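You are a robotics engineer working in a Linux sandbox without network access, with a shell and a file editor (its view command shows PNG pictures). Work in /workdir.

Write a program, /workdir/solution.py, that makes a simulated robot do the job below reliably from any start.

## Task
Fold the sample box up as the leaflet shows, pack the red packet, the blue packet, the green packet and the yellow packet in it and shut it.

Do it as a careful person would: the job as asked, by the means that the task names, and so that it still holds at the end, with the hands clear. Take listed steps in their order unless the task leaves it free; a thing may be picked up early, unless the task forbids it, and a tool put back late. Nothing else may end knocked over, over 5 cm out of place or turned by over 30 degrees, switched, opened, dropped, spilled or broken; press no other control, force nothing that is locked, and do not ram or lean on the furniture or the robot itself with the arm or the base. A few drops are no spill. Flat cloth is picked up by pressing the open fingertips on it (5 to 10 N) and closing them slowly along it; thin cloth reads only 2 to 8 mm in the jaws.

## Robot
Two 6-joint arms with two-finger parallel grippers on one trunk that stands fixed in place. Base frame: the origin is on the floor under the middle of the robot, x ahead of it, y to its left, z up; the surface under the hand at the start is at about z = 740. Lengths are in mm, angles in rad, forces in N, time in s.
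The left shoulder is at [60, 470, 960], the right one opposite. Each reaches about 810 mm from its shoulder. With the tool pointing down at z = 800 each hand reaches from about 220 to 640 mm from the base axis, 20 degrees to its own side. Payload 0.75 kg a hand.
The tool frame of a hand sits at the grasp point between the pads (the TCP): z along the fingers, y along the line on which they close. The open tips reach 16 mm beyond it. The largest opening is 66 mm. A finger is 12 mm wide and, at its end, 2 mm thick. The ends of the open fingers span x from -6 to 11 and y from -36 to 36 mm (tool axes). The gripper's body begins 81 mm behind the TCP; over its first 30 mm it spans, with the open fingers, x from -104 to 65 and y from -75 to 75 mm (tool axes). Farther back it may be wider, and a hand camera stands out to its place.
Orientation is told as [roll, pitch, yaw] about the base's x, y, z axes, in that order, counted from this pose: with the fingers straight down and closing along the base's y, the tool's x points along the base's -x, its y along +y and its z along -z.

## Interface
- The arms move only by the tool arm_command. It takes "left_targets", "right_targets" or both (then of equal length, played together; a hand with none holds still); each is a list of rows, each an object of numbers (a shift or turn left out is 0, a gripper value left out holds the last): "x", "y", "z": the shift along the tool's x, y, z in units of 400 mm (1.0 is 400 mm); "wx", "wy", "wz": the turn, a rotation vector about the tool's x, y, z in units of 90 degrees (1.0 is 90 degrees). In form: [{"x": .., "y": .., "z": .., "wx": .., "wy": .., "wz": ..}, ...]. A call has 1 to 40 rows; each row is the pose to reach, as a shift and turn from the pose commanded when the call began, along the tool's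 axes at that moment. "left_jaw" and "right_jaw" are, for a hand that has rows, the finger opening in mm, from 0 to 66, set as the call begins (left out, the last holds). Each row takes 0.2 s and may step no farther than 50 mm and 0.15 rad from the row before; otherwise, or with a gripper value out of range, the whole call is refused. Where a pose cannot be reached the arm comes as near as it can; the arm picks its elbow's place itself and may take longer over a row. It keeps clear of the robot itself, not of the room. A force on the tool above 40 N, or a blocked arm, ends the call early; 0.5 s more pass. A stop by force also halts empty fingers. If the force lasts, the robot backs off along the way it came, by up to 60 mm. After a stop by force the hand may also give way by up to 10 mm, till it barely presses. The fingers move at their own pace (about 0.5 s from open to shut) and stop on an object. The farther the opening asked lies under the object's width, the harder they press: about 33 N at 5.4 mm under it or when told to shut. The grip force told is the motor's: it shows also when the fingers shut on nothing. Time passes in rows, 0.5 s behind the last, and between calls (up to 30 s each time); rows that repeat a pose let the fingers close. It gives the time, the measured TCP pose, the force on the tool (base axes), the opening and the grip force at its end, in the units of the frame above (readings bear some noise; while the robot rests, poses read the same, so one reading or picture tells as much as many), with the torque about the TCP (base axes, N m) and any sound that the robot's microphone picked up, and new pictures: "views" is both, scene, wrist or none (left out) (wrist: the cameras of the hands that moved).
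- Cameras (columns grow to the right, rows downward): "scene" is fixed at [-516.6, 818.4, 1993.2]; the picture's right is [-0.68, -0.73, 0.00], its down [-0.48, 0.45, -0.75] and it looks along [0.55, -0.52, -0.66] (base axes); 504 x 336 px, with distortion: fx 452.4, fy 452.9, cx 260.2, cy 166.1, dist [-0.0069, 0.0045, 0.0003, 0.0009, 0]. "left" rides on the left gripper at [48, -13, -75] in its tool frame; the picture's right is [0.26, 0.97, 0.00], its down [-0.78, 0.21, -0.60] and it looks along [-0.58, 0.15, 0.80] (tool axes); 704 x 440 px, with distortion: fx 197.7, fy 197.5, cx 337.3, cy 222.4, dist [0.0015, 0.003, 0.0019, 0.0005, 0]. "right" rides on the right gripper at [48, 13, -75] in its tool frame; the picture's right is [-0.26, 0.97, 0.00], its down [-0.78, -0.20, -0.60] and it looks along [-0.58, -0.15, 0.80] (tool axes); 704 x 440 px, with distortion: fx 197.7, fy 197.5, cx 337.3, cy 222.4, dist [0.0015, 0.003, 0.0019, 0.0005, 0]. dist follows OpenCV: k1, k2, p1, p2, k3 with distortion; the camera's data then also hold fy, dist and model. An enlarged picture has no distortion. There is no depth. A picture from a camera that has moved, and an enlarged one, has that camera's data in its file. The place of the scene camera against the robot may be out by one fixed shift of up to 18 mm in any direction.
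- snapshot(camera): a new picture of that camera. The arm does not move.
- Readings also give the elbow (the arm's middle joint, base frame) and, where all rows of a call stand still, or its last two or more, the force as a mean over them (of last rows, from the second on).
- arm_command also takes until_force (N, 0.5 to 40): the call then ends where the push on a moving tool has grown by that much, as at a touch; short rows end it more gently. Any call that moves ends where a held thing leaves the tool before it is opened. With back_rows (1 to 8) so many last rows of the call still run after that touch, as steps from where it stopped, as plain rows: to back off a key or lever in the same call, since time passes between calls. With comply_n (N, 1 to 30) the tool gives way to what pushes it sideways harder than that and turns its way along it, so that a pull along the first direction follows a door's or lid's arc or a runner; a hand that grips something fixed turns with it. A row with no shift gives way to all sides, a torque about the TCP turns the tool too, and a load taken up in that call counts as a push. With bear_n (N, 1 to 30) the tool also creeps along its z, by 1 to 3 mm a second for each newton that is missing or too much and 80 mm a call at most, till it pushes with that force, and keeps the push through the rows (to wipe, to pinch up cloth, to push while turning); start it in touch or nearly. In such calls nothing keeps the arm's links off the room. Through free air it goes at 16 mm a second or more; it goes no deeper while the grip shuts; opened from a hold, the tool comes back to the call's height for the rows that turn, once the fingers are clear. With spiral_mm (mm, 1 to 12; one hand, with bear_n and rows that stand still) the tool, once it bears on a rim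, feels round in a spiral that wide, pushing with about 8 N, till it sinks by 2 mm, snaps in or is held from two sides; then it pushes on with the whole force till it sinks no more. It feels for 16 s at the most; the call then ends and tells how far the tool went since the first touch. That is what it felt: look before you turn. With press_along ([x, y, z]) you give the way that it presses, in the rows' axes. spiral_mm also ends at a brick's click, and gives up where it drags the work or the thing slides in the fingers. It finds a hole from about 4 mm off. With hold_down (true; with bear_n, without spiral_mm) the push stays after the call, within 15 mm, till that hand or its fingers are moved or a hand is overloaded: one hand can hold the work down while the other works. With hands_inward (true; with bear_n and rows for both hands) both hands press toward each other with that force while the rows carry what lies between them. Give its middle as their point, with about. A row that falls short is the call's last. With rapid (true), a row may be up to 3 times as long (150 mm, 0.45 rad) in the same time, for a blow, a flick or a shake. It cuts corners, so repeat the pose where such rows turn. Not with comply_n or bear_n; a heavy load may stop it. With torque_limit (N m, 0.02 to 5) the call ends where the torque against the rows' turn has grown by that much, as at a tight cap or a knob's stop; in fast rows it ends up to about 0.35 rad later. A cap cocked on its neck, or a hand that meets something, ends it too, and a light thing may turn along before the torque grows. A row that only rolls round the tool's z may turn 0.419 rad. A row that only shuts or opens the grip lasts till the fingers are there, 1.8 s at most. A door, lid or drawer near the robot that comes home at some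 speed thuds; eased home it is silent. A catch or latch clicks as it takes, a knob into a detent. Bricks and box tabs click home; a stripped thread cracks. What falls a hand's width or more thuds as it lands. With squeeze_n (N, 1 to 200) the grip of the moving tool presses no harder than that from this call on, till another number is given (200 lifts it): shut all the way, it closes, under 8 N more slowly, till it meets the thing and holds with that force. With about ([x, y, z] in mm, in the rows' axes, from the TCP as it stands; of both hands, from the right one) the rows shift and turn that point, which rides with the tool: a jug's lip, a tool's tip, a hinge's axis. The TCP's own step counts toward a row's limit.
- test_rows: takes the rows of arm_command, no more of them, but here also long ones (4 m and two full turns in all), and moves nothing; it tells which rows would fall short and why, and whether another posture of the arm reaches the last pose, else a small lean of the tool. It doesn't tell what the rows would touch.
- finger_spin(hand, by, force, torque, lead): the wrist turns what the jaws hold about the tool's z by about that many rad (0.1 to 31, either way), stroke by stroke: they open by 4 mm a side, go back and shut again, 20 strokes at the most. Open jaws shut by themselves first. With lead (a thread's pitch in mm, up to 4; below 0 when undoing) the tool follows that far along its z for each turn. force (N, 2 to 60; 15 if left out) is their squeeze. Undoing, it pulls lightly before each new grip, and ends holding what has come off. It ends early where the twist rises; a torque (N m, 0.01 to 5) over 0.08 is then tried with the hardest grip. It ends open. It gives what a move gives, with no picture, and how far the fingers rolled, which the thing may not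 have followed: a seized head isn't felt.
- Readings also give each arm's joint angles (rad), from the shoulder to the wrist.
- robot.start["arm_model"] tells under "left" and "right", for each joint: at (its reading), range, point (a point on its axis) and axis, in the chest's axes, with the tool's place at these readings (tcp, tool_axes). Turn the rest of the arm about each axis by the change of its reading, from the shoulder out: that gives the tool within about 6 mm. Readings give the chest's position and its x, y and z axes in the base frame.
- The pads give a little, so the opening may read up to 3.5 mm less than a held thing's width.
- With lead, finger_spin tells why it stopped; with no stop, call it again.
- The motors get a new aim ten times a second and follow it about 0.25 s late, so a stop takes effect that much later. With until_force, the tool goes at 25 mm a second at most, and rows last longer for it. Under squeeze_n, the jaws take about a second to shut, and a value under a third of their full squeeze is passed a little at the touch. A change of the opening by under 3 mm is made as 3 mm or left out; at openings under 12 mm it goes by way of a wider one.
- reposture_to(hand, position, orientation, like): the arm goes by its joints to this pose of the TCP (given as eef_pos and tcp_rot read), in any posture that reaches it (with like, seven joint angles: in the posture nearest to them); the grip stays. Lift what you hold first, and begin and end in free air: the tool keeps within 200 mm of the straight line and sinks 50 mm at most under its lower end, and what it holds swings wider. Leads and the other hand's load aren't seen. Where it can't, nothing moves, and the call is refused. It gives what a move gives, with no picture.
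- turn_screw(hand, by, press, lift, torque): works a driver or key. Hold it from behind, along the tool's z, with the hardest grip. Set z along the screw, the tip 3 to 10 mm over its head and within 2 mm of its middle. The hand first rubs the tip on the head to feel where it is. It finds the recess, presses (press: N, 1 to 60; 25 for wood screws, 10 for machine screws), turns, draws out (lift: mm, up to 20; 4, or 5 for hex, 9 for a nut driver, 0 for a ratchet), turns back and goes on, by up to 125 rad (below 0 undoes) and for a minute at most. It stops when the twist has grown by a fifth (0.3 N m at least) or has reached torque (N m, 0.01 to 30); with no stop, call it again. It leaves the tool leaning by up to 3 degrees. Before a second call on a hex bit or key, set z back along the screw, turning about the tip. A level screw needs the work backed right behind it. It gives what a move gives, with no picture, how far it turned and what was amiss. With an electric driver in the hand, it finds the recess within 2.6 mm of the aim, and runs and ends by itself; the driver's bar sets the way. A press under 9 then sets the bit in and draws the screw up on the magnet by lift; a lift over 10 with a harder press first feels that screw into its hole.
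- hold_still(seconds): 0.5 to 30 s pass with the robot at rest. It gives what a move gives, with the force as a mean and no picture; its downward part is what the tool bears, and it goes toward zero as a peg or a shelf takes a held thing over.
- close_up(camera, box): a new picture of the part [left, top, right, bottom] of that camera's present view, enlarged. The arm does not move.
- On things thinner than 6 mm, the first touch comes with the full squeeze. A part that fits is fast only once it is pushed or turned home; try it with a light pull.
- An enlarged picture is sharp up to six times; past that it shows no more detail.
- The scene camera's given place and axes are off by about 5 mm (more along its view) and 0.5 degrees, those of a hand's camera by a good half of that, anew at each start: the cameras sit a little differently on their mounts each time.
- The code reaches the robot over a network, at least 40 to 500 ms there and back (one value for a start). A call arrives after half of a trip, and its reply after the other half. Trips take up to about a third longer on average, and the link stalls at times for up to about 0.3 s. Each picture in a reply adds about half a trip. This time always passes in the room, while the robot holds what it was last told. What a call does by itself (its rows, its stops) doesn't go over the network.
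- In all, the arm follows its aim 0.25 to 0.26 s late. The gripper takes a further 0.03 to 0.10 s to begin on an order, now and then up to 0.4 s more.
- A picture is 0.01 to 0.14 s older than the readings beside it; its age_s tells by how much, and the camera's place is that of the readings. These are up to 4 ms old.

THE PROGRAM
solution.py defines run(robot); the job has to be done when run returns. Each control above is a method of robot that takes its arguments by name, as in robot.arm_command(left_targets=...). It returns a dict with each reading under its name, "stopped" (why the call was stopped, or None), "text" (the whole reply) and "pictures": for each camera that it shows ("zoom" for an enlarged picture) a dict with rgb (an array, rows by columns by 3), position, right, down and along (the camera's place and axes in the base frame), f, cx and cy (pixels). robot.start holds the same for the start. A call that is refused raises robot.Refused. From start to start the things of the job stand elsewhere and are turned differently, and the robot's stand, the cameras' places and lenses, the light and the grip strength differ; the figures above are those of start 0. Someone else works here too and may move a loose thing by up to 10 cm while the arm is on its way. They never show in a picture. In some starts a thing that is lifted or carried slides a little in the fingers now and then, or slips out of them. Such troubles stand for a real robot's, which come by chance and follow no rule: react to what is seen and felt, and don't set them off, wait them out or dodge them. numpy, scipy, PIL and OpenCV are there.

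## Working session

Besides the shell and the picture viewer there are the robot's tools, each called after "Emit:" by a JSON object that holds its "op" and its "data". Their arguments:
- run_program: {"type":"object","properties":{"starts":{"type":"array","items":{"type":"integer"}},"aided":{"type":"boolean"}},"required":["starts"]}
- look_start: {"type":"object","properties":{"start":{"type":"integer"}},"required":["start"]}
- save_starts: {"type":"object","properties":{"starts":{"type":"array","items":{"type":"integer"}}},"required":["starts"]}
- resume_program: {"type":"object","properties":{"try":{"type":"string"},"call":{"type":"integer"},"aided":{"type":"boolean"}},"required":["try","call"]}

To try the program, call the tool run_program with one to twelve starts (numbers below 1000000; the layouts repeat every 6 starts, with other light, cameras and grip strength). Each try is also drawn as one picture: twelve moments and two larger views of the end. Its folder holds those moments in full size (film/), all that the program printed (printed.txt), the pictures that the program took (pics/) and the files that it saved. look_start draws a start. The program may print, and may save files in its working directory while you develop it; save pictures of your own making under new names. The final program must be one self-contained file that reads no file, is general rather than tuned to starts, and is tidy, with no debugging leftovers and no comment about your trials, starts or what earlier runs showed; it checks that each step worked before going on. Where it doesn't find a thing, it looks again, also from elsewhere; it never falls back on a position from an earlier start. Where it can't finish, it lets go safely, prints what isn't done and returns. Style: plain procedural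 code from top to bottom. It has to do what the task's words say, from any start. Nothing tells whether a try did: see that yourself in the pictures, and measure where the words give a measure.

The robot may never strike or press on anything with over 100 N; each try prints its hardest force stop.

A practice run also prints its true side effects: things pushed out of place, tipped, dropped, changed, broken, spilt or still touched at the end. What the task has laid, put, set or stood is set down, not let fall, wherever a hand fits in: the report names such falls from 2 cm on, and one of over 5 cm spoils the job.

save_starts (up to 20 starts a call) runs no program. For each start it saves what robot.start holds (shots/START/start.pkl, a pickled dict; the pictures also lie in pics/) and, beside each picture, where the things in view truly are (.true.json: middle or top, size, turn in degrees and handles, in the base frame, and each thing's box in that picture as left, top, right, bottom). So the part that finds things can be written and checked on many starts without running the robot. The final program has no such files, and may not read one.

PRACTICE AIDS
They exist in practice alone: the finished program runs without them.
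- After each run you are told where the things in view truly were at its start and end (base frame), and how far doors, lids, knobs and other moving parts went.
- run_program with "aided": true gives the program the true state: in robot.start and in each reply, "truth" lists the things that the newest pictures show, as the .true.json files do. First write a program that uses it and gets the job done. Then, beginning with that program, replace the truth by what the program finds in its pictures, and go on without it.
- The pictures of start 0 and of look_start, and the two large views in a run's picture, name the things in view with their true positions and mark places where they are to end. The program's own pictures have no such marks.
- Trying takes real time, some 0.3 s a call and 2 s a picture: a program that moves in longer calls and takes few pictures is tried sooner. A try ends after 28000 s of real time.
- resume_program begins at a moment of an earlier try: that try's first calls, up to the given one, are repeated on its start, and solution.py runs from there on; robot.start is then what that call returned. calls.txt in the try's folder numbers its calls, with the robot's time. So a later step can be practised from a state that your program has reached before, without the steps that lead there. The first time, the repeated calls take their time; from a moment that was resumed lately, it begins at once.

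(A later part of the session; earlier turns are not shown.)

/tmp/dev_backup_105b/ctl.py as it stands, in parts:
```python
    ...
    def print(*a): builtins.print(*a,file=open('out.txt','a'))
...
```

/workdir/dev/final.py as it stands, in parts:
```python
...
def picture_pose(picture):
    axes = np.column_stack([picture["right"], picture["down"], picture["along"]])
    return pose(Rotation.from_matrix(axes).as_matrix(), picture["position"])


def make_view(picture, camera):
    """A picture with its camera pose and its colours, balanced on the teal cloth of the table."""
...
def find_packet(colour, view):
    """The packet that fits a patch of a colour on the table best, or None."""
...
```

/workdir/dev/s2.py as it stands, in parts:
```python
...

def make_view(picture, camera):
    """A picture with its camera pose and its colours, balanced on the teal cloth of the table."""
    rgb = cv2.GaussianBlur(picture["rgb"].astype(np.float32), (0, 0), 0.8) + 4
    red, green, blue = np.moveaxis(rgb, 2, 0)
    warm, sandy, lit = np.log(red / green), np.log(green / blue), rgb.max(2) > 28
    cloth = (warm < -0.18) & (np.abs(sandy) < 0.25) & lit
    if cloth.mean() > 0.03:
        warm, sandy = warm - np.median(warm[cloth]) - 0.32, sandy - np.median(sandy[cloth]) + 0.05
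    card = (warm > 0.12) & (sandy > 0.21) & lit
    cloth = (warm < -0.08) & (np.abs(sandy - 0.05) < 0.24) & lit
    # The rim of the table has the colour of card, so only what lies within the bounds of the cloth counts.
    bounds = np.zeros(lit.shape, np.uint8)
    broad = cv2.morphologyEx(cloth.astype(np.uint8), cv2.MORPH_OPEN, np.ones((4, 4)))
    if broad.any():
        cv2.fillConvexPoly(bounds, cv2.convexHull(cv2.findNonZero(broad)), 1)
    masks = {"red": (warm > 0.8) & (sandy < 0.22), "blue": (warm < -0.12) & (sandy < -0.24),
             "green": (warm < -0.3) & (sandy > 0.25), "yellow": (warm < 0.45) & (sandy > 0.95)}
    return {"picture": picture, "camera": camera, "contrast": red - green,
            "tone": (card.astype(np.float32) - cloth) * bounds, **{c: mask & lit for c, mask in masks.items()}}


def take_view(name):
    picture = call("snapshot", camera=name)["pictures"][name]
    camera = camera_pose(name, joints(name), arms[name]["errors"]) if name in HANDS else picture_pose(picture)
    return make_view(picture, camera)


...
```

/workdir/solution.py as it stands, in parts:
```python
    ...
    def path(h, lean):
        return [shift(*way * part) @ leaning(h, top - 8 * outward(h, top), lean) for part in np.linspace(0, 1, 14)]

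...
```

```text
truly, parts that move: sample box left side turns from 90 (shut) to 0 (open) degrees: 0 at the start, 0 to 136.6 on the way, 89.5 at the end; sample box left back ear turns from 90 (shut) to 0 (open) degrees: 0 at the start, -3.1 to 140.6 on the way, 89.6 at the end; sample box back wall turns from 90 (shut) to 0 (open) degrees: -0 at the start, -1.5 to 90.5 on the way, 89.6 at the end; sample box left front ear turns from 90 (shut) to 0 (open) degrees: -0 at the start, -3 to 144.9 on the way, 89.6 at the end; sample box front wall turns from 90 (shut) to 0 (open) degrees: -0 at the start, -3.7 to 90.6 on the way, 89.4 at the end; sample box wall top turns from 90 (shut) to 0 (open) degrees: -0 at the start, -0.5 to 98.4 on the way, 86.1 at the end; sample box inner wall turns from 90 (shut) to 0 (open) degrees: -0 at the start, -0 to 108.8 on the way, 93.1 at the end; sample box left lid wing turns from 90 (shut) to 0 (open) degrees: 0 at the start, 0 to 144 on the way, 87.9 at the end
Could not fold up the far side at this attempt: stopped in row 18 (left hand): the force on the tool passed its limit at 40 N (the readings are from after the stop); the commanded pose is now the measured one
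The box is folded, packed and shut.

start 82: the program ran to its end; ended at 1896 s after 772 calls; force stops 0; side effects: none; picture: runs/109_start82/film.png
truly, at the start (base frame, mm): sample box middle [369.0, 242.0, 741.0], turned 43.0 degrees; red packet middle [400.0, -16.0, 753.0], turned 22.0 degrees; sample box inside top [368.0, 243.0, 743.0], turned 43.0 degrees; blue packet middle [493.0, -61.0, 753.0], turned 70.0 degrees; green packet middle [516.0, 71.0, 753.0], turned 43.0 degrees; yellow packet middle [564.0, 16.0, 753.0], turned 44.0 degrees; sample box right side middle [462.0, 328.0, 741.0], turned to 0.0 degrees (shut 90.0, open 0.0); sample box right front ear middle [535.0, 249.0, 741.0], turned to -0.0 degrees (shut 90.0, open 0.0); sample box front wall middle [442.0, 164.0, 741.0], turned to -0.0 degrees (shut 90.0, open 0.0); leaflet middle [546.0, 482.0, 873.0], turned -43.0 degrees; sample box right back ear middle [390.0, 406.0, 741.0], turned to 0.0 degrees (shut 90.0, open 0.0); sample box wall top middle [461.0, 143.0, 741.0], turned to -0.0 degrees (shut 90.0, open 0.0); sample box back wall middle [297.0, 320.0, 741.0], turned to -0.0 degrees (shut 90.0, open 0.0); sample box left front ear middle [350.0, 77.0, 741.0], turned to -0.0 degrees (shut 90.0, open 0.0); sample box inner wall middle [480.0, 123.0, 741.0], turned to -0.0 degrees (shut 90.0, open 0.0); sample box left side middle [276.0, 156.0, 741.0], turned to 0.0 degrees (shut 90.0, open 0.0)
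truly, at the end (base frame, mm): sample box inside top [405.0, -15.0, 743.0], turned 16.0 degrees; sample box wall top middle [427.0, -92.0, 792.0], turned to 83.9 degrees (shut 90.0, open 0.0); sample box front wall middle [428.0, -95.0, 767.0], turned to 89.5 degrees (shut 90.0, open 0.0); sample box inner wall middle [426.0, -89.0, 768.0], turned to 95.2 degrees (shut 90.0, open 0.0); sample box lid middle [404.0, -11.0, 788.0], turned to 92.9 degrees (shut 90.0, open 0.0); sample box left lid wing middle [311.0, -40.0, 769.0], turned to 87.9 degrees (shut 90.0, open 0.0); sample box left side middle [307.0, -44.0, 767.0], turned to 89.5 degrees (shut 90.0, open 0.0); sample box right side middle [503.0, 11.0, 767.0], turned to 89.5 degrees (shut 90.0, open 0.0); leaflet middle [546.0, 482.0, 873.0], turned -43.0 degrees; sample box back wall middle [383.0, 62.0, 767.0], turned to 89.5 degrees (shut 90.0, open 0.0)
truly, parts that move: sample box right side turns from 90 (shut) to 0 (open) degrees: 0 at the start, 0 to 137.1 on the way, 89.5 at the end; sample box right front ear turns from 90 (shut) to 0 (open) degrees: -0 at the start, -3.7 to 139.1 on the way, 89.6 at the end; sample box front wall turns from 90 (shut) to 0 (open) degrees: -0 at the start, -3.6 to 90.6 on the way, 89.5 at the end; sample box right back ear turns from 90 (shut) to 0 (open) degrees: 0 at the start, -3.8 to 134.9 on the way, 89.6 at the end; sample box wall top turns from 90 (shut) to 0 (open) degrees: -0 at the start, -0.4 to 98.3 on the way, 83.9 at the end; sample box back wall turns from 90 (shut) to 0 (open) degrees: -0 at the start, -1.9 to 89.8 on the way, 89.5 at the end; sample box left front ear turns from 90 (shut) to 0 (open) degrees: -0 at the start, -3.6 to 144.6 on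 the way, 89.6 at the end; sample box inner wall turns from 90 (shut) to 0 (open) degrees: -0 at the start, -0 to 109.1 on the way, 95.2 at the end
The box is folded, packed and shut.

start 83: the program ran to its end; ended at 1464 s after 598 calls; force stops 0; side effects: none; picture: runs/109_start83/film.png
truly, at the start (base frame, mm): sample box middle [434.0, 31.0, 741.0], turned 5.0 degrees; red packet middle [390.0, -234.0, 753.0], turned 2.0 degrees; sample box inside top [434.0, 33.0, 743.0], turned 5.0 degrees; blue packet middle [394.0, -327.0, 753.0], turned -23.0 degrees; green packet middle [520.0, -279.0, 753.0], turned 6.0 degrees; yellow packet middle [525.0, -378.0, 753.0], turned 19.0 degrees; sample box left side middle [308.0, 20.0, 741.0], turned to 0.0 degrees (shut 90.0, open 0.0); sample box left front ear middle [317.0, -87.0, 741.0], turned to -0.0 degrees (shut 90.0, open 0.0); sample box front wall middle [443.0, -75.0, 741.0], turned to -0.0 degrees (shut 90.0, open 0.0); sample box left back ear middle [298.0, 126.0, 741.0], turned to 0.0 degrees (shut 90.0, open 0.0); sample box wall top middle [446.0, -103.0, 741.0], turned to -0.0 degrees (shut 90.0, open 0.0); sample box back wall middle [424.0, 138.0, 741.0], turned to -0.0 degrees (shut 90.0, open 0.0); sample box inner wall middle [448.0, -131.0, 741.0], turned to -0.0 degrees (shut 90.0, open 0.0); sample box right side middle [560.0, 43.0, 741.0], turned to 0.0 degrees (shut 90.0, open 0.0); sample box right front ear middle [569.0, -65.0, 741.0], turned to -0.0 degrees (shut 90.0, open 0.0); sample box left lid wing middle [299.0, 232.0, 741.0], turned to 0.0 degrees (shut 90.0, open 0.0)
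truly, at the end (base frame, mm): sample box wall top middle [428.0, -90.0, 792.0], turned to 86.5 degrees (shut 90.0, open 0.0); sample box lid flap middle [426.0, -82.0, 777.0], turned to 88.8 degrees (shut 90.0, open 0.0); sample box front wall middle [429.0, -93.0, 767.0], turned to 89.4 degrees (shut 90.0, open 0.0); sample box lid middle [404.0, -7.0, 794.0], turned to 90.5 degrees (shut 90.0, open 0.0); sample box left lid wing middle [311.0, -38.0, 775.0], turned to 87.8 degrees (shut 90.0, open 0.0); sample box left side middle [309.0, -42.0, 767.0], turned to 89.6 degrees (shut 90.0, open 0.0); sample box right side middle [504.0, 14.0, 767.0], turned to 89.5 degrees (shut 90.0, open 0.0); sample box back wall middle [383.0, 65.0, 767.0], turned to 87.3 degrees (shut 90.0, open 0.0); leaflet middle [747.0, 8.0, 873.0], turned -90.0 degrees
truly, parts that move: sample box left side turns from 90 (shut) to 0 (open) degrees: 0 at the start, 0 to 136.8 on the way, 89.6 at the end; sample box left front ear turns from 90 (shut) to 0 (open) degrees: -0 at the start, -3.3 to 145 on the way, 89.6 at the end; sample box front wall turns from 90 (shut) to 0 (open) degrees: -0 at the start, -3.7 to 90.6 on the way, 89.4 at the end; sample box left back ear turns from 90 (shut) to 0 (open) degrees: 0 at the start, -3.4 to 143.5 on the way, 89.4 at the end; sample box wall top turns from 90 (shut) to 0 (open) degrees: -0 at the start, -0.3 to 98.2 on the way, 86.5 at the end; sample box back wall turns from 90 (shut) to 0 (open) degrees: -0 at the start, -1.2 to 90.5 on the way, 87.3 at the end; sample box inner wall turns from 90 (shut) to 0 (open) degrees: -0 at the start, -0 to 109.6 on the way, 92.6 at the end; sample box right side turns from 90 (shut) to 0 (open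) degrees: 0 at the start, 0 to 137 on the way, 89.5 at the end
The box is folded, packed and shut.

start 84: the program ran to its end; ended at 1594 s after 620 calls; force stops 0; side effects: none; picture: runs/109_start84/film.png
truly, at the start (base frame, mm): sample box middle [478.0, 32.0, 741.0], turned -2.0 degrees; red packet middle [391.0, -224.0, 753.0], turned 9.0 degrees; sample box inside top [478.0, 34.0, 743.0], turned -2.0 degrees; blue packet middle [383.0, -301.0, 753.0], turned -2.0 degrees; green packet middle [496.0, -220.0, 753.0], turned 4.0 degrees; yellow packet middle [574.0, -291.0, 753.0], turned -6.0 degrees; sample box left side middle [351.0, 37.0, 741.0], turned to 0.0 degrees (shut 90.0, open 0.0); sample box left back ear middle [356.0, 143.0, 741.0], turned to 0.0 degrees (shut 90.0, open 0.0); sample box left front ear middle [347.0, -70.0, 741.0], turned to -0.0 degrees (shut 90.0, open 0.0); sample box back wall middle [482.0, 139.0, 741.0], turned to -0.0 degrees (shut 90.0, open 0.0); sample box left lid wing middle [370.0, 248.0, 741.0], turned to 0.0 degrees (shut 90.0, open 0.0); sample box front wall middle [474.0, -75.0, 741.0], turned to -0.0 degrees (shut 90.0, open 0.0); sample box wall top middle [472.0, -103.0, 741.0], turned to -0.0 degrees (shut 90.0, open 0.0); sample box inner wall middle [471.0, -131.0, 741.0], turned to -0.0 degrees (shut 90.0, open 0.0); sample box lid middle [486.0, 240.0, 741.0], turned to 0.0 degrees (shut 90.0, open 0.0); sample box right side middle [604.0, 27.0, 741.0], turned to 0.0 degrees (shut 90.0, open 0.0)
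truly, at the end (base frame, mm): sample box wall top middle [429.0, -93.0, 792.0], turned to 89.2 degrees (shut 90.0, open 0.0); sample box lid flap middle [427.0, -85.0, 775.0], turned to 88.4 degrees (shut 90.0, open 0.0); sample box front wall middle [430.0, -96.0, 767.0], turned to 89.4 degrees (shut 90.0, open 0.0); sample box lid middle [408.0, -10.0, 794.0], turned to 90.9 degrees (shut 90.0, open 0.0); sample box left side middle [311.0, -42.0, 767.0], turned to 89.5 degrees (shut 90.0, open 0.0); sample box right side middle [508.0, 8.0, 767.0], turned to 89.5 degrees (shut 90.0, open 0.0); sample box back wall middle [389.0, 63.0, 767.0], turned to 87.3 degrees (shut 90.0, open 0.0)
truly, parts that move: sample box left side turns from 90 (shut) to 0 (open) degrees: 0 at the start, 0 to 137.2 on the way, 89.5 at the end; sample box left back ear turns from 90 (shut) to 0 (open) degrees: 0 at the start, -4 to 143.5 on the way, 89.4 at the end; sample box left front ear turns from 90 (shut) to 0 (open) degrees: -0 at the start, -3.9 to 150.4 on the way, 89.6 at the end; sample box back wall turns from 90 (shut) to 0 (open) degrees: -0 at the start, -2 to 90.5 on the way, 87.3 at the end; sample box left lid wing turns from 90 (shut) to 0 (open) degrees: 0 at the start, 0 to 142.8 on the way, 87.8 at the end; sample box front wall turns from 90 (shut) to 0 (open) degrees: -0 at the start, -5.9 to 90.6 on the way, 89.4 at the end; sample box wall top turns from 90 (shut) to 0 (open) degrees: -0 at the start, -0.9 to 98.3 on the way, 89.2 at the end; sample box inner wall turns from 90 (shut) to 0 (open) degrees: -0 at the start, -0.3 to 109.7 on the way, 90 at the end
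The box is folded, packed and shut.

start 85: the program ran to its end; ended at 1455 s after 579 calls; force stops 0; side effects: none; picture: runs/109_start85/film.png
truly, at the start (base frame, mm): sample box middle [414.0, 1.0, 741.0], turned 2.0 degrees; red packet middle [400.0, -215.0, 753.0], turned 3.0 degrees; sample box inside top [413.0, 2.0, 743.0], turned 2.0 degrees; blue packet middle [336.0, -303.0, 753.0], turned 6.0 degrees; green packet middle [517.0, -230.0, 753.0], turned -2.0 degrees; yellow packet middle [477.0, -335.0, 753.0], turned 14.0 degrees; sample box left side middle [287.0, -4.0, 741.0], turned to 0.0 degrees (shut 90.0, open 0.0); sample box left back ear middle [283.0, 102.0, 741.0], turned to 0.0 degrees (shut 90.0, open 0.0); sample box left front ear middle [291.0, -111.0, 741.0], turned to -0.0 degrees (shut 90.0, open 0.0); sample box inner wall middle [419.0, -162.0, 741.0], turned to -0.0 degrees (shut 90.0, open 0.0); sample box back wall middle [410.0, 107.0, 741.0], turned to -0.0 degrees (shut 90.0, open 0.0); sample box wall top middle [418.0, -134.0, 741.0], turned to -0.0 degrees (shut 90.0, open 0.0); sample box front wall middle [417.0, -106.0, 741.0], turned to -0.0 degrees (shut 90.0, open 0.0); sample box left lid wing middle [290.0, 208.0, 741.0], turned to 0.0 degrees (shut 90.0, open 0.0); sample box lid middle [406.0, 209.0, 741.0], turned to 0.0 degrees (shut 90.0, open 0.0); sample box right front ear middle [544.0, -102.0, 741.0], turned to -0.0 degrees (shut 90.0, open 0.0)
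truly, at the end (base frame, mm): sample box wall top middle [420.0, -94.0, 792.0], turned to 90.0 degrees (shut 90.0, open 0.0); sample box lid flap middle [418.0, -86.0, 774.0], turned to 88.1 degrees (shut 90.0, open 0.0); sample box front wall middle [421.0, -97.0, 767.0], turned to 89.4 degrees (shut 90.0, open 0.0); sample box lid middle [399.0, -11.0, 793.0], turned to 91.4 degrees (shut 90.0, open 0.0); sample box left lid wing middle [305.0, -39.0, 774.0], turned to 87.8 degrees (shut 90.0, open 0.0); sample box right side middle [499.0, 8.0, 767.0], turned to 89.5 degrees (shut 90.0, open 0.0); sample box left side middle [302.0, -44.0, 767.0], turned to 89.5 degrees (shut 90.0, open 0.0); sample box back wall middle [379.0, 62.0, 767.0], turned to 87.4 degrees (shut 90.0, open 0.0); leaflet middle [750.0, 19.0, 873.0], turned -100.0 degrees
truly, parts that move: sample box left side turns from 90 (shut) to 0 (open) degrees: 0 at the start, 0 to 137.3 on the way, 89.5 at the end; sample box left back ear turns from 90 (shut) to 0 (open) degrees: 0 at the start, -4.1 to 142.7 on the way, 89.4 at the end; sample box left front ear turns from 90 (shut) to 0 (open) degrees: -0 at the start, -4 to 146.6 on the way, 89.6 at the end; sample box inner wall turns from 90 (shut) to 0 (open) degrees: -0 at the start, -0 to 106.4 on the way, 89.2 at the end; sample box back wall turns from 90 (shut) to 0 (open) degrees: -0 at the start, -1.3 to 90.5 on the way, 87.4 at the end; sample box wall top turns from 90 (shut) to 0 (open) degrees: -0 at the start, -0.1 to 98.4 on the way, 90 at the end; sample box front wall turns from 90 (shut) to 0 (open) degrees: -0 at the start, -3.1 to 90.7 on the way, 89.4 at the end; sample box left lid wing turns from 90 (shut) to 0 (open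) degrees: 0 at the start, 0 to 144.1 on the way, 87.8 at the end
The box is folded, packed and shut.

start 86: the program ran to its end; ended at 1622 s after 669 calls; force stops 0; side effects: none; picture: runs/109_start86/film.png
truly, at the start (base frame, mm): sample box middle [459.0, 32.0, 741.0], turned 0.0 degrees; red packet middle [394.0, -263.0, 753.0], turned 4.0 degrees; sample box inside top [459.0, 34.0, 743.0], turned 0.0 degrees; blue packet middle [415.0, -341.0, 753.0], turned -5.0 degrees; green packet middle [582.0, -241.0, 753.0], turned 7.0 degrees; yellow packet middle [524.0, -324.0, 753.0], turned 4.0 degrees; sample box left side middle [333.0, 32.0, 741.0], turned to 0.0 degrees (shut 90.0, open 0.0); sample box left front ear middle [333.0, -76.0, 741.0], turned to -0.0 degrees (shut 90.0, open 0.0); sample box left back ear middle [333.0, 138.0, 741.0], turned to 0.0 degrees (shut 90.0, open 0.0); sample box front wall middle [460.0, -75.0, 741.0], turned to -0.0 degrees (shut 90.0, open 0.0); sample box wall top middle [460.0, -103.0, 741.0], turned to -0.0 degrees (shut 90.0, open 0.0); sample box back wall middle [459.0, 139.0, 741.0], turned to -0.0 degrees (shut 90.0, open 0.0); sample box inner wall middle [460.0, -131.0, 741.0], turned to -0.0 degrees (shut 90.0, open 0.0); sample box left lid wing middle [343.0, 243.0, 741.0], turned to 0.0 degrees (shut 90.0, open 0.0); sample box lid middle [459.0, 240.0, 741.0], turned to 0.0 degrees (shut 90.0, open 0.0); sample box right side middle [586.0, 32.0, 741.0], turned to 0.0 degrees (shut 90.0, open 0.0)
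truly, at the end (base frame, mm): sample box wall top middle [424.0, -99.0, 792.0], turned to 87.0 degrees (shut 90.0, open 0.0); sample box front wall middle [425.0, -102.0, 767.0], turned to 89.4 degrees (shut 90.0, open 0.0); sample box inner wall middle [423.0, -95.0, 767.0], turned to 92.2 degrees (shut 90.0, open 0.0); sample box lid flap middle [422.0, -91.0, 768.0], turned to 88.0 degrees (shut 90.0, open 0.0); sample box lid middle [402.0, -17.0, 790.0], turned to 92.1 degrees (shut 90.0, open 0.0); sample box right side middle [502.0, 3.0, 767.0], turned to 89.5 degrees (shut 90.0, open 0.0); sample box left side middle [306.0, -49.0, 767.0], turned to 89.5 degrees (shut 90.0, open 0.0); sample box back wall middle [383.0, 56.0, 767.0], turned to 89.1 degrees (shut 90.0, open 0.0); leaflet middle [798.0, -71.0, 873.0], turned -98.0 degrees
truly, parts that move: sample box left side turns from 90 (shut) to 0 (open) degrees: 0 at the start, 0 to 136.8 on the way, 89.5 at the end; sample box left front ear turns from 90 (shut) to 0 (open) degrees: -0 at the start, -3.3 to 144.8 on the way, 89.6 at the end; sample box left back ear turns from 90 (shut) to 0 (open) degrees: 0 at the start, -3.4 to 141.3 on the way, 89.5 at the end; sample box front wall turns from 90 (shut) to 0 (open) degrees: -0 at the start, -3.8 to 90.5 on the way, 89.4 at the end; sample box wall top turns from 90 (shut) to 0 (open) degrees: -0 at the start, -0.5 to 98.3 on the way, 87 at the end; sample box back wall turns from 90 (shut) to 0 (open) degrees: -0 at the start, -2 to 90.5 on the way, 89.1 at the end; sample box inner wall turns from 90 (shut) to 0 (open) degrees: -0 at the start, -0.1 to 108.8 on the way, 92.2 at the end; sample box left lid wing turns from 90 (shut) to 0 (open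) degrees: 0 at the start, 0 to 146.3 on the way, 87.9 at the end
The box is folded, packed and shut.
```

```bash
cd /workdir; cp solution.py dev/final_109.py; ls runs/109_start75 runs/109_start75/film; ls runs/109_start75/pics | tail -24; tail -5 runs/109_start75/calls.txt | cut -c1-200; cat dev/fl.sh
```

```text
runs/109_start75:
calls.txt
film
film.png
pics
printed.txt
solution.py

runs/109_start75/film:
00_0s.png
01_44s.png
02_101s.png
03_152s.png
04_264s.png
05_365s.png
06_568s.png
07_792s.png
08_982s.png
09_1160s.png
10_1435s.png
11_1666s.png
667_right.json
667_right.png
670_right.json
670_right.png
682_right.json
682_right.png
684_right.json
684_right.png
695_right.json
695_right.png
697_right.json
697_right.png
708_right.json
708_right.png
710_left.json
710_left.png
711_right.json
711_right.png
743_left.json
743_left.png
744_right.json
744_right.png
746_left.json
746_left.png
683 1655.0 s snapshot
684 1655.1 s snapshot
685 1660.6 s arm_command
686 1660.7 s snapshot
687 1666.0 s arm_command
# flap results of each try, and mishaps
for d in /workdir/runs/$1*; do printf "%s" $(basename $d); grep -h -E "^(near|far) (side|wing) [0-9-]+ ->|^tuck [0-9-]+ ->" $d/out.txt | awk '{k=$1" "$2; if($1=="tuck"){k="tuck";b=$4}else{b=$5}; if(k!=p){printf " | %s:",k;p=k}; printf " %s",b} END{print ""}'; grep -E "MISHAP|DONE|STOP.*force|Error" $d/out.txt | cut -c1-140; done
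```

View /workdir/runs/109_start83/film.png

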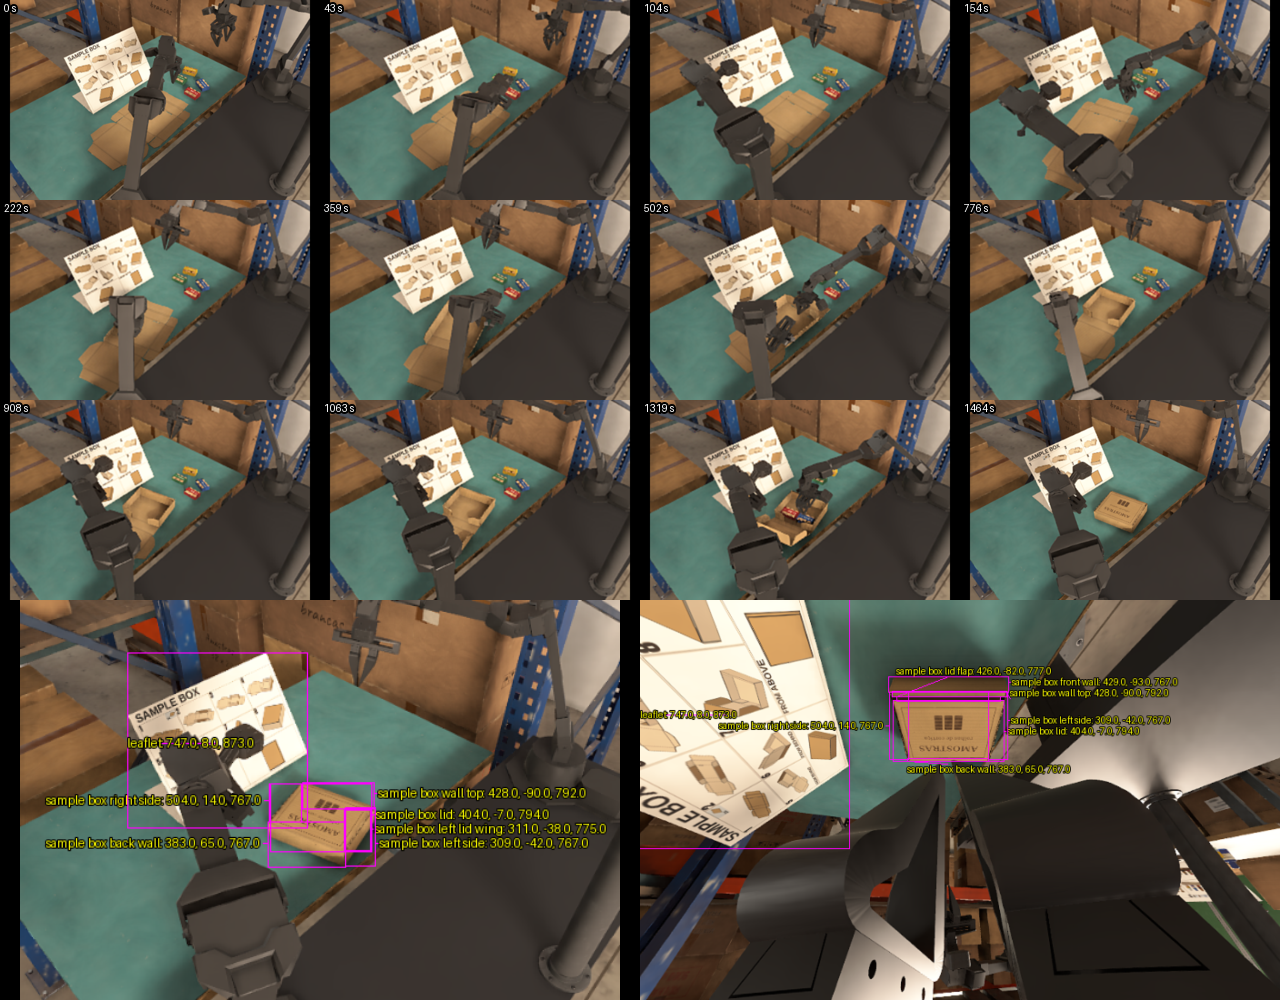

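```bash
cd /workdir && cmp solution.py dev/final_109.py && cat > /tmp/mont109.py <<'EOF'
import glob,os,sys,re
import numpy as np,cv2
from PIL import Image
tiles=[]
for d in sorted(glob.glob('/workdir/runs/%s_start*'%sys.argv[1])):
    pics=sorted(glob.glob(d+'/pics/*_right.png'),key=lambda f:int(os.path.basename(f).split('_')[0]))
    inside=Image.open(pics[-2]).convert('RGB').crop((220,40,480,235)).resize((320,240),Image.LANCZOS)
    end=Image.open(sorted(glob.glob(d+'/film/*.png'))[-1]).convert('RGB')
    w,h=end.size
    end=end.crop((int(w*.22),int(h*.2),int(w*.86),int(h*.92))).resize((320,240),Image.LANCZOS)
    t=np.hstack([np.clip(np.array(i,float)*100/max(40,np.median(np.array(i))),0,255).astype(np.uint8) for i in (inside,end)]).copy()
    cv2.putText(t,d.split('start')[1],(5,22),0,0.8,(255,255,0),2);tiles.append(t)
while len(tiles)%3: tiles.append(np.zeros_like(tiles[0]))
Image.fromarray(np.vstack([np.hstack(tiles[i:i+3]) for i in range(0,len(tiles),3)])).save('/tmp/m109.png')
EOF
python3 /tmp/mont109.py 109
```

```text
(no output)
```

View /tmp/m109.png

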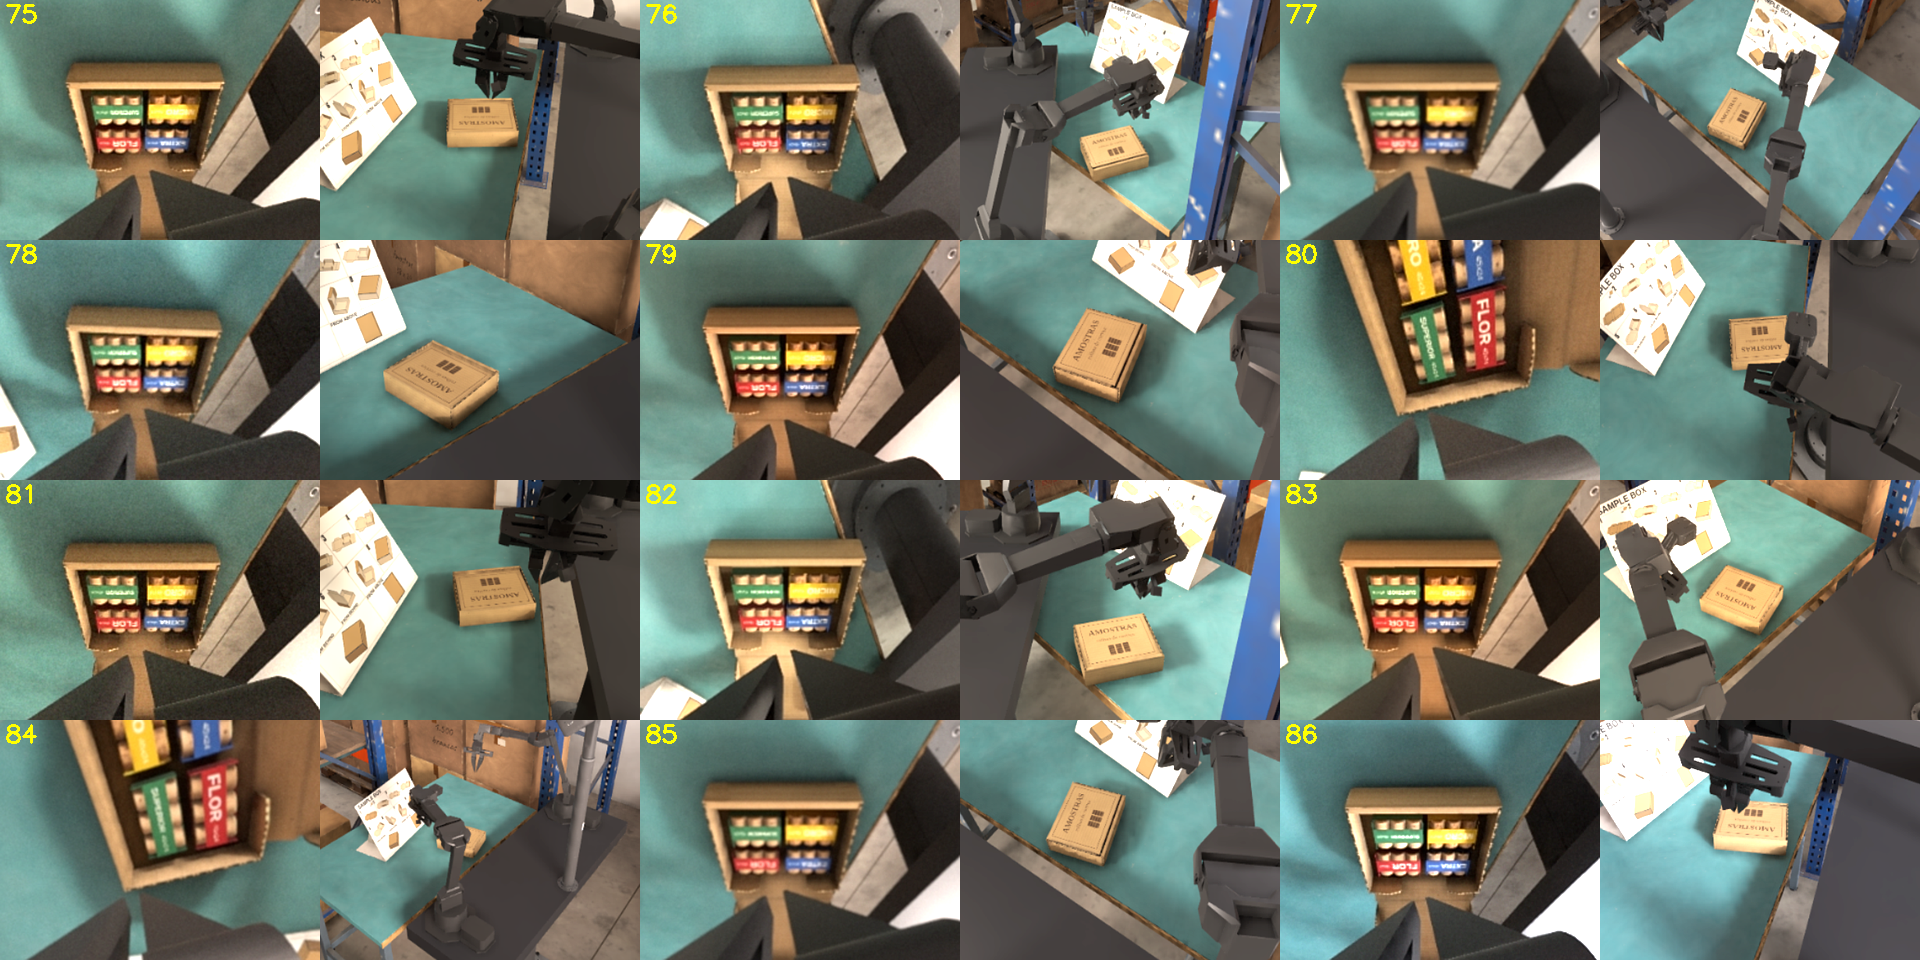

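```bash
cd /workdir; python3 - <<'EOF'
import glob,os,re
for d in sorted(glob.glob('/workdir/runs/109_start*')):
    pics=sorted((int(os.path.basename(f).split('_')[0]),os.path.basename(f).split('_')[1][0]) for f in glob.glob(d+'/pics/*.png'))
    s=''.join(c for _,c in pics).replace('lr','.')
    calls=[l.split() for l in open(d+'/calls.txt') if l[0].isdigit()]
    print(d[-2:],len(calls),'holds',sum(c[3]=='hold_still' for c in calls),s)
EOF
cat runs/109_start*/printed.txt | sort | uniq -c; python3 -c "import ast;ast.parse(open('/workdir/solution.py').read());print('parses')"; grep -n "^import\|^from" solution.py; grep -nci "truth\|/workdir\|pickle\|aided" solution.py
```

```text
75 687 holds 17 .s.slllllll.rrrrrrr.rr...lllllll.rrrrrrr..........r................rrrrrrrrrr..l
76 785 holds 21 .s.slllllll.rrrrrrr.rrrrrrrrrrrrrrrrr.rr...lllllll.rrrrrrr...........r...............rrr.rrrrrrr..l
77 629 holds 19 .s.slllllll.rrrrrrr.rrr...........r................rrrrrrrrrrr..l
78 775 holds 20 .s.slllllll.rrrrrrr.rr............r.......................rrrrrrrrrrrr..l
79 563 holds 20 .s.slllllll.rrrrrrr.rr...........r.............rrrrrrrrrr..l
80 599 holds 22 .s.slllllll.rrrrrrr.rr............r.............rrrrrrrrrrrr.rrr.l
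81 684 holds 19 .s.slllllll.rrrrrrr.rr...lllllll.rrrrrrr...........r................rrrrrrrrrr..l
82 772 holds 20 .s.slllllll.rrrrrrr.rrrrrrrrrrrrrrrrrrrrrrrrrrrrrrrrrrrrrr...lllllll.rrrrrrr..........r..............rrrrrrrrrrrrr..l
83 598 holds 22 .s.slllllll.rrrrrrr.rr...........r...............rrrrrrrrrr..l
84 620 holds 20 .s.slllllll.rrrrrrr.rr............r...............rrrrrrrrrr.rrr.l
85 579 holds 21 .s.slllllll.rrrrrrr.rrrrr...........r.............rrrrrrrrrr..l
86 669 holds 20 .s.slllllll.rrrrrrr.rr............r................rrrrrrrrrr..l
      1 Could not fold up the far side at this attempt: stopped in row 18 (left hand): the force on the tool passed its limit at 40 N (the readings are from after the stop); the commanded pose is now the measured one
     12 The box is folded, packed and shut.
parses
6:import itertools
8:import cv2
9:import numpy as np
10:from scipy.spatial.transform import Rotation
0
```

```bash
cd /workdir && python3 - <<'EOF'
import glob,os
import numpy as np,cv2
from PIL import Image
d='/workdir/runs/109_start82'
pics=sorted((int(os.path.basename(f).split('_')[0]),f) for f in glob.glob(d+'/pics/*.png'))
s=''.join(os.path.basename(f).split('_')[1][0] for _,f in pics)
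a=s.index('r'*20);b=a
while s[b]=='r': b+=1
tiles=[]
for n,f in pics[a+1:b]:
    im=np.array(Image.open(f).convert('RGB').crop((110,0,590,300)).resize((256,160),Image.LANCZOS),float)
    im=np.clip(im*100/max(40,np.median(im)),0,255).astype(np.uint8)
    cv2.putText(im,str(n),(4,18),0,0.6,(255,255,0),2);tiles.append(im)
while len(tiles)%7: tiles.append(np.zeros_like(tiles[0]))
Image.fromarray(np.vstack([np.hstack(tiles[i:i+7]) for i in range(0,len(tiles),7)])).save('/tmp/m82.png');print(len(tiles))
EOF
```

```text
42
```

View /tmp/m82.png

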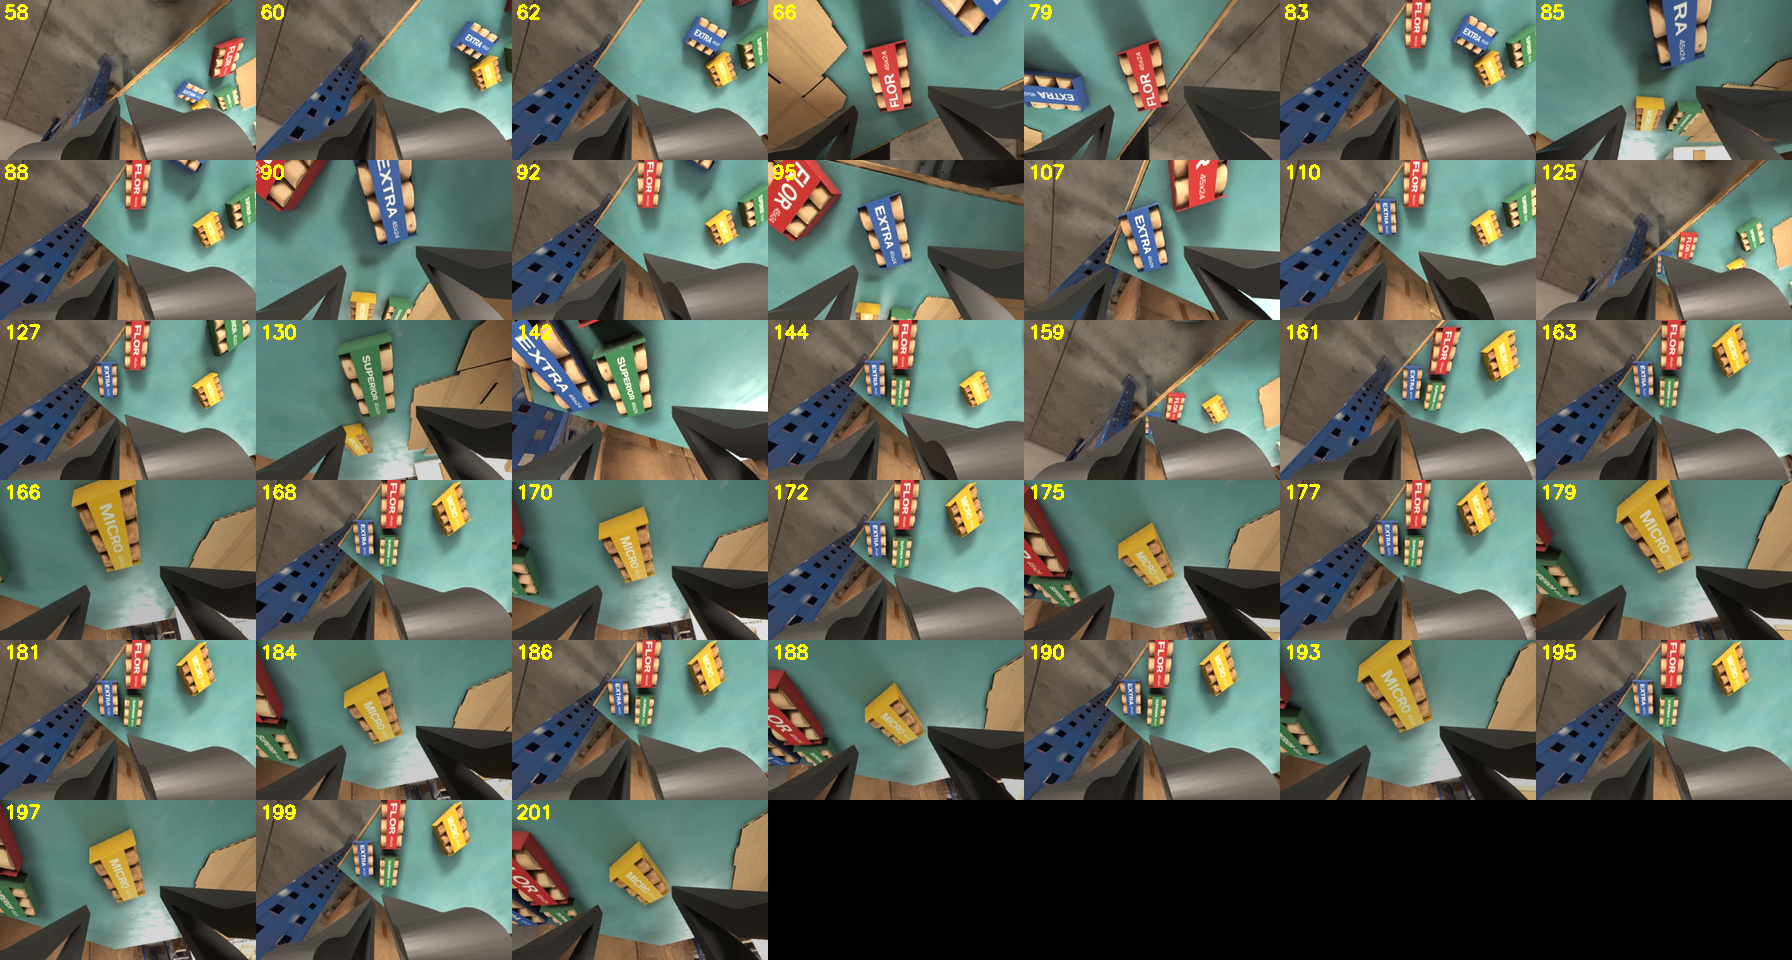

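```bash
cd /workdir; cat runs/109_start82/pics/170_right.json | head -c 700; echo; cat > /tmp/ym.py <<'EOF'
exec(open('/workdir/dev/dw.py').read())
import json
from PIL import Image
def load(f):
    j=json.load(open(f[:-4]+'.json'));j['rgb']=np.array(Image.open(f).convert('RGB'))
    return make_view(j,picture_pose(j))
if __name__=='__main__':
    tiles=[]
    for n in (161,166,170,175,184,193):
        v=load(f'/workdir/runs/109_start82/pics/{n}_right.png')
        p=find_packet('yellow',v)
        print(n,None if not p else (p['pose'][:2,3].round(),round(np.degrees(np.arctan2(p['pose'][1,0],p['pose'][0,0]))),round(p['match'],2)))
        im=v['picture']['rgb'].copy();m=im.copy();m[v['yellow']]=(255,0,255)
        tiles.append(np.vstack([im[:260,200:520],m[:260,200:520]]))
    Image.fromarray(np.hstack(tiles)).save('/tmp/ym.png')
EOF
python3 /tmp/ym.py
```

```text
{"position": [406.1, -118.2, 862.8], "right": [-0.5, 0.863, 0.0723], "down": [0.4434, 0.1833, 0.8774], "along": [0.7439, 0.4707, -0.4743], "f": 197.7, "cx": 337.3, "cy": 222.4, "fy": 197.5, "dist": [0.0015, 0.003, 0.0019, 0.0005, 0], "model": "radial", "age_s": 0.034}
161 (array([472., -75.]), 44, np.float64(0.6))
166 (array([465., -84.]), 44, np.float64(0.59))
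170 (array([447., -92.]), 30, np.float64(0.39))
175 (array([487., -77.]), 29, np.float64(0.41))
184 (array([449., -91.]), 19, np.float64(0.36))
193 (array([487., -73.]), 38, np.float64(0.48))
```

View /tmp/ym.png

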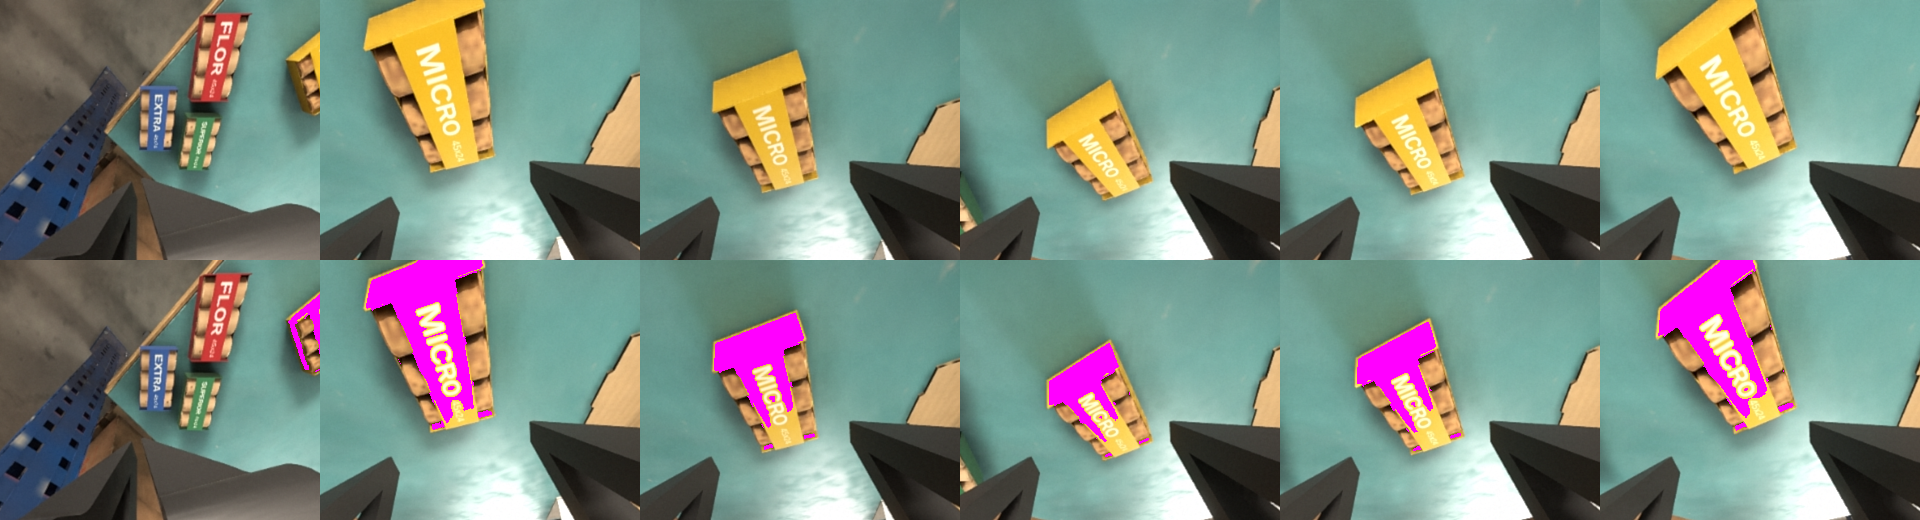

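```bash
cd /workdir && cat > /tmp/ym2.py <<'EOF'
exec(open('/tmp/ym.py').read().split("if __name__")[0])
src=open('/workdir/dev/s2.py').read()
mv=src[src.index('def make_view'):src.index('def take_view')].replace('return {"picture": picture,','return {"warm":warm,"sandy":sandy,"lit":lit,"picture": picture,')
exec(mv)
if __name__=='__main__':
    v=load('/workdir/runs/109_start82/pics/170_right.png')
    # pixel columns in the 170 frame: band near, band middle, band far, end wall, corks, card, cloth
    for name,(x,y) in dict(wall=(320,80),band_near=(335,110),band_mid=(342,140),band_far=(352,170),band_far2=(340,183),cork=(296,120),cork2=(358,112),cork3=(368,160),card=(505,130),cloth=(240,60),glare=(400,220)).items():
        print(f"{name:10s}",v['picture']['rgb'][y,x],round(float(v['warm'][y,x]),2),round(float(v['sandy'][y,x]),2))
    files=[f for d in sorted(glob.glob('/workdir/runs/*_start*')) if int(os.path.basename(d)[:3])>=80 for f in sorted(glob.glob(d+'/k*.pkl'))]
    keepers=[]
    for f in files:
        k=pickle.load(open(f,'rb'))
        if k['tag']==('packets',): keepers.append((f,bool(k['truth'].get('yellow packet'))))
    pickle.dump(keepers,open('/tmp/pk.pkl','wb'));print(len(keepers),sum(t for _,t in keepers))
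EOF
python3 /tmp/ym2.py; nproc
```

```text
wall       [233 180  50] 0.28 1.2
band_near  [236 181  45] 0.29 1.31
band_mid   [241 191  63] 0.25 0.98
band_far   [248 200  87] 0.24 0.79
band_far2  [249 204  92] 0.23 0.75
cork       [190 136  83] 0.36 0.47
cork2      [213 156  96] 0.34 0.46
cork3      [236 175 110] 0.33 0.43
card       [210 170 116] 0.24 0.35
cloth      [100 147 136] -0.34 0.06
glare      [237 252 245] -0.03 0.01
647 411
2
```

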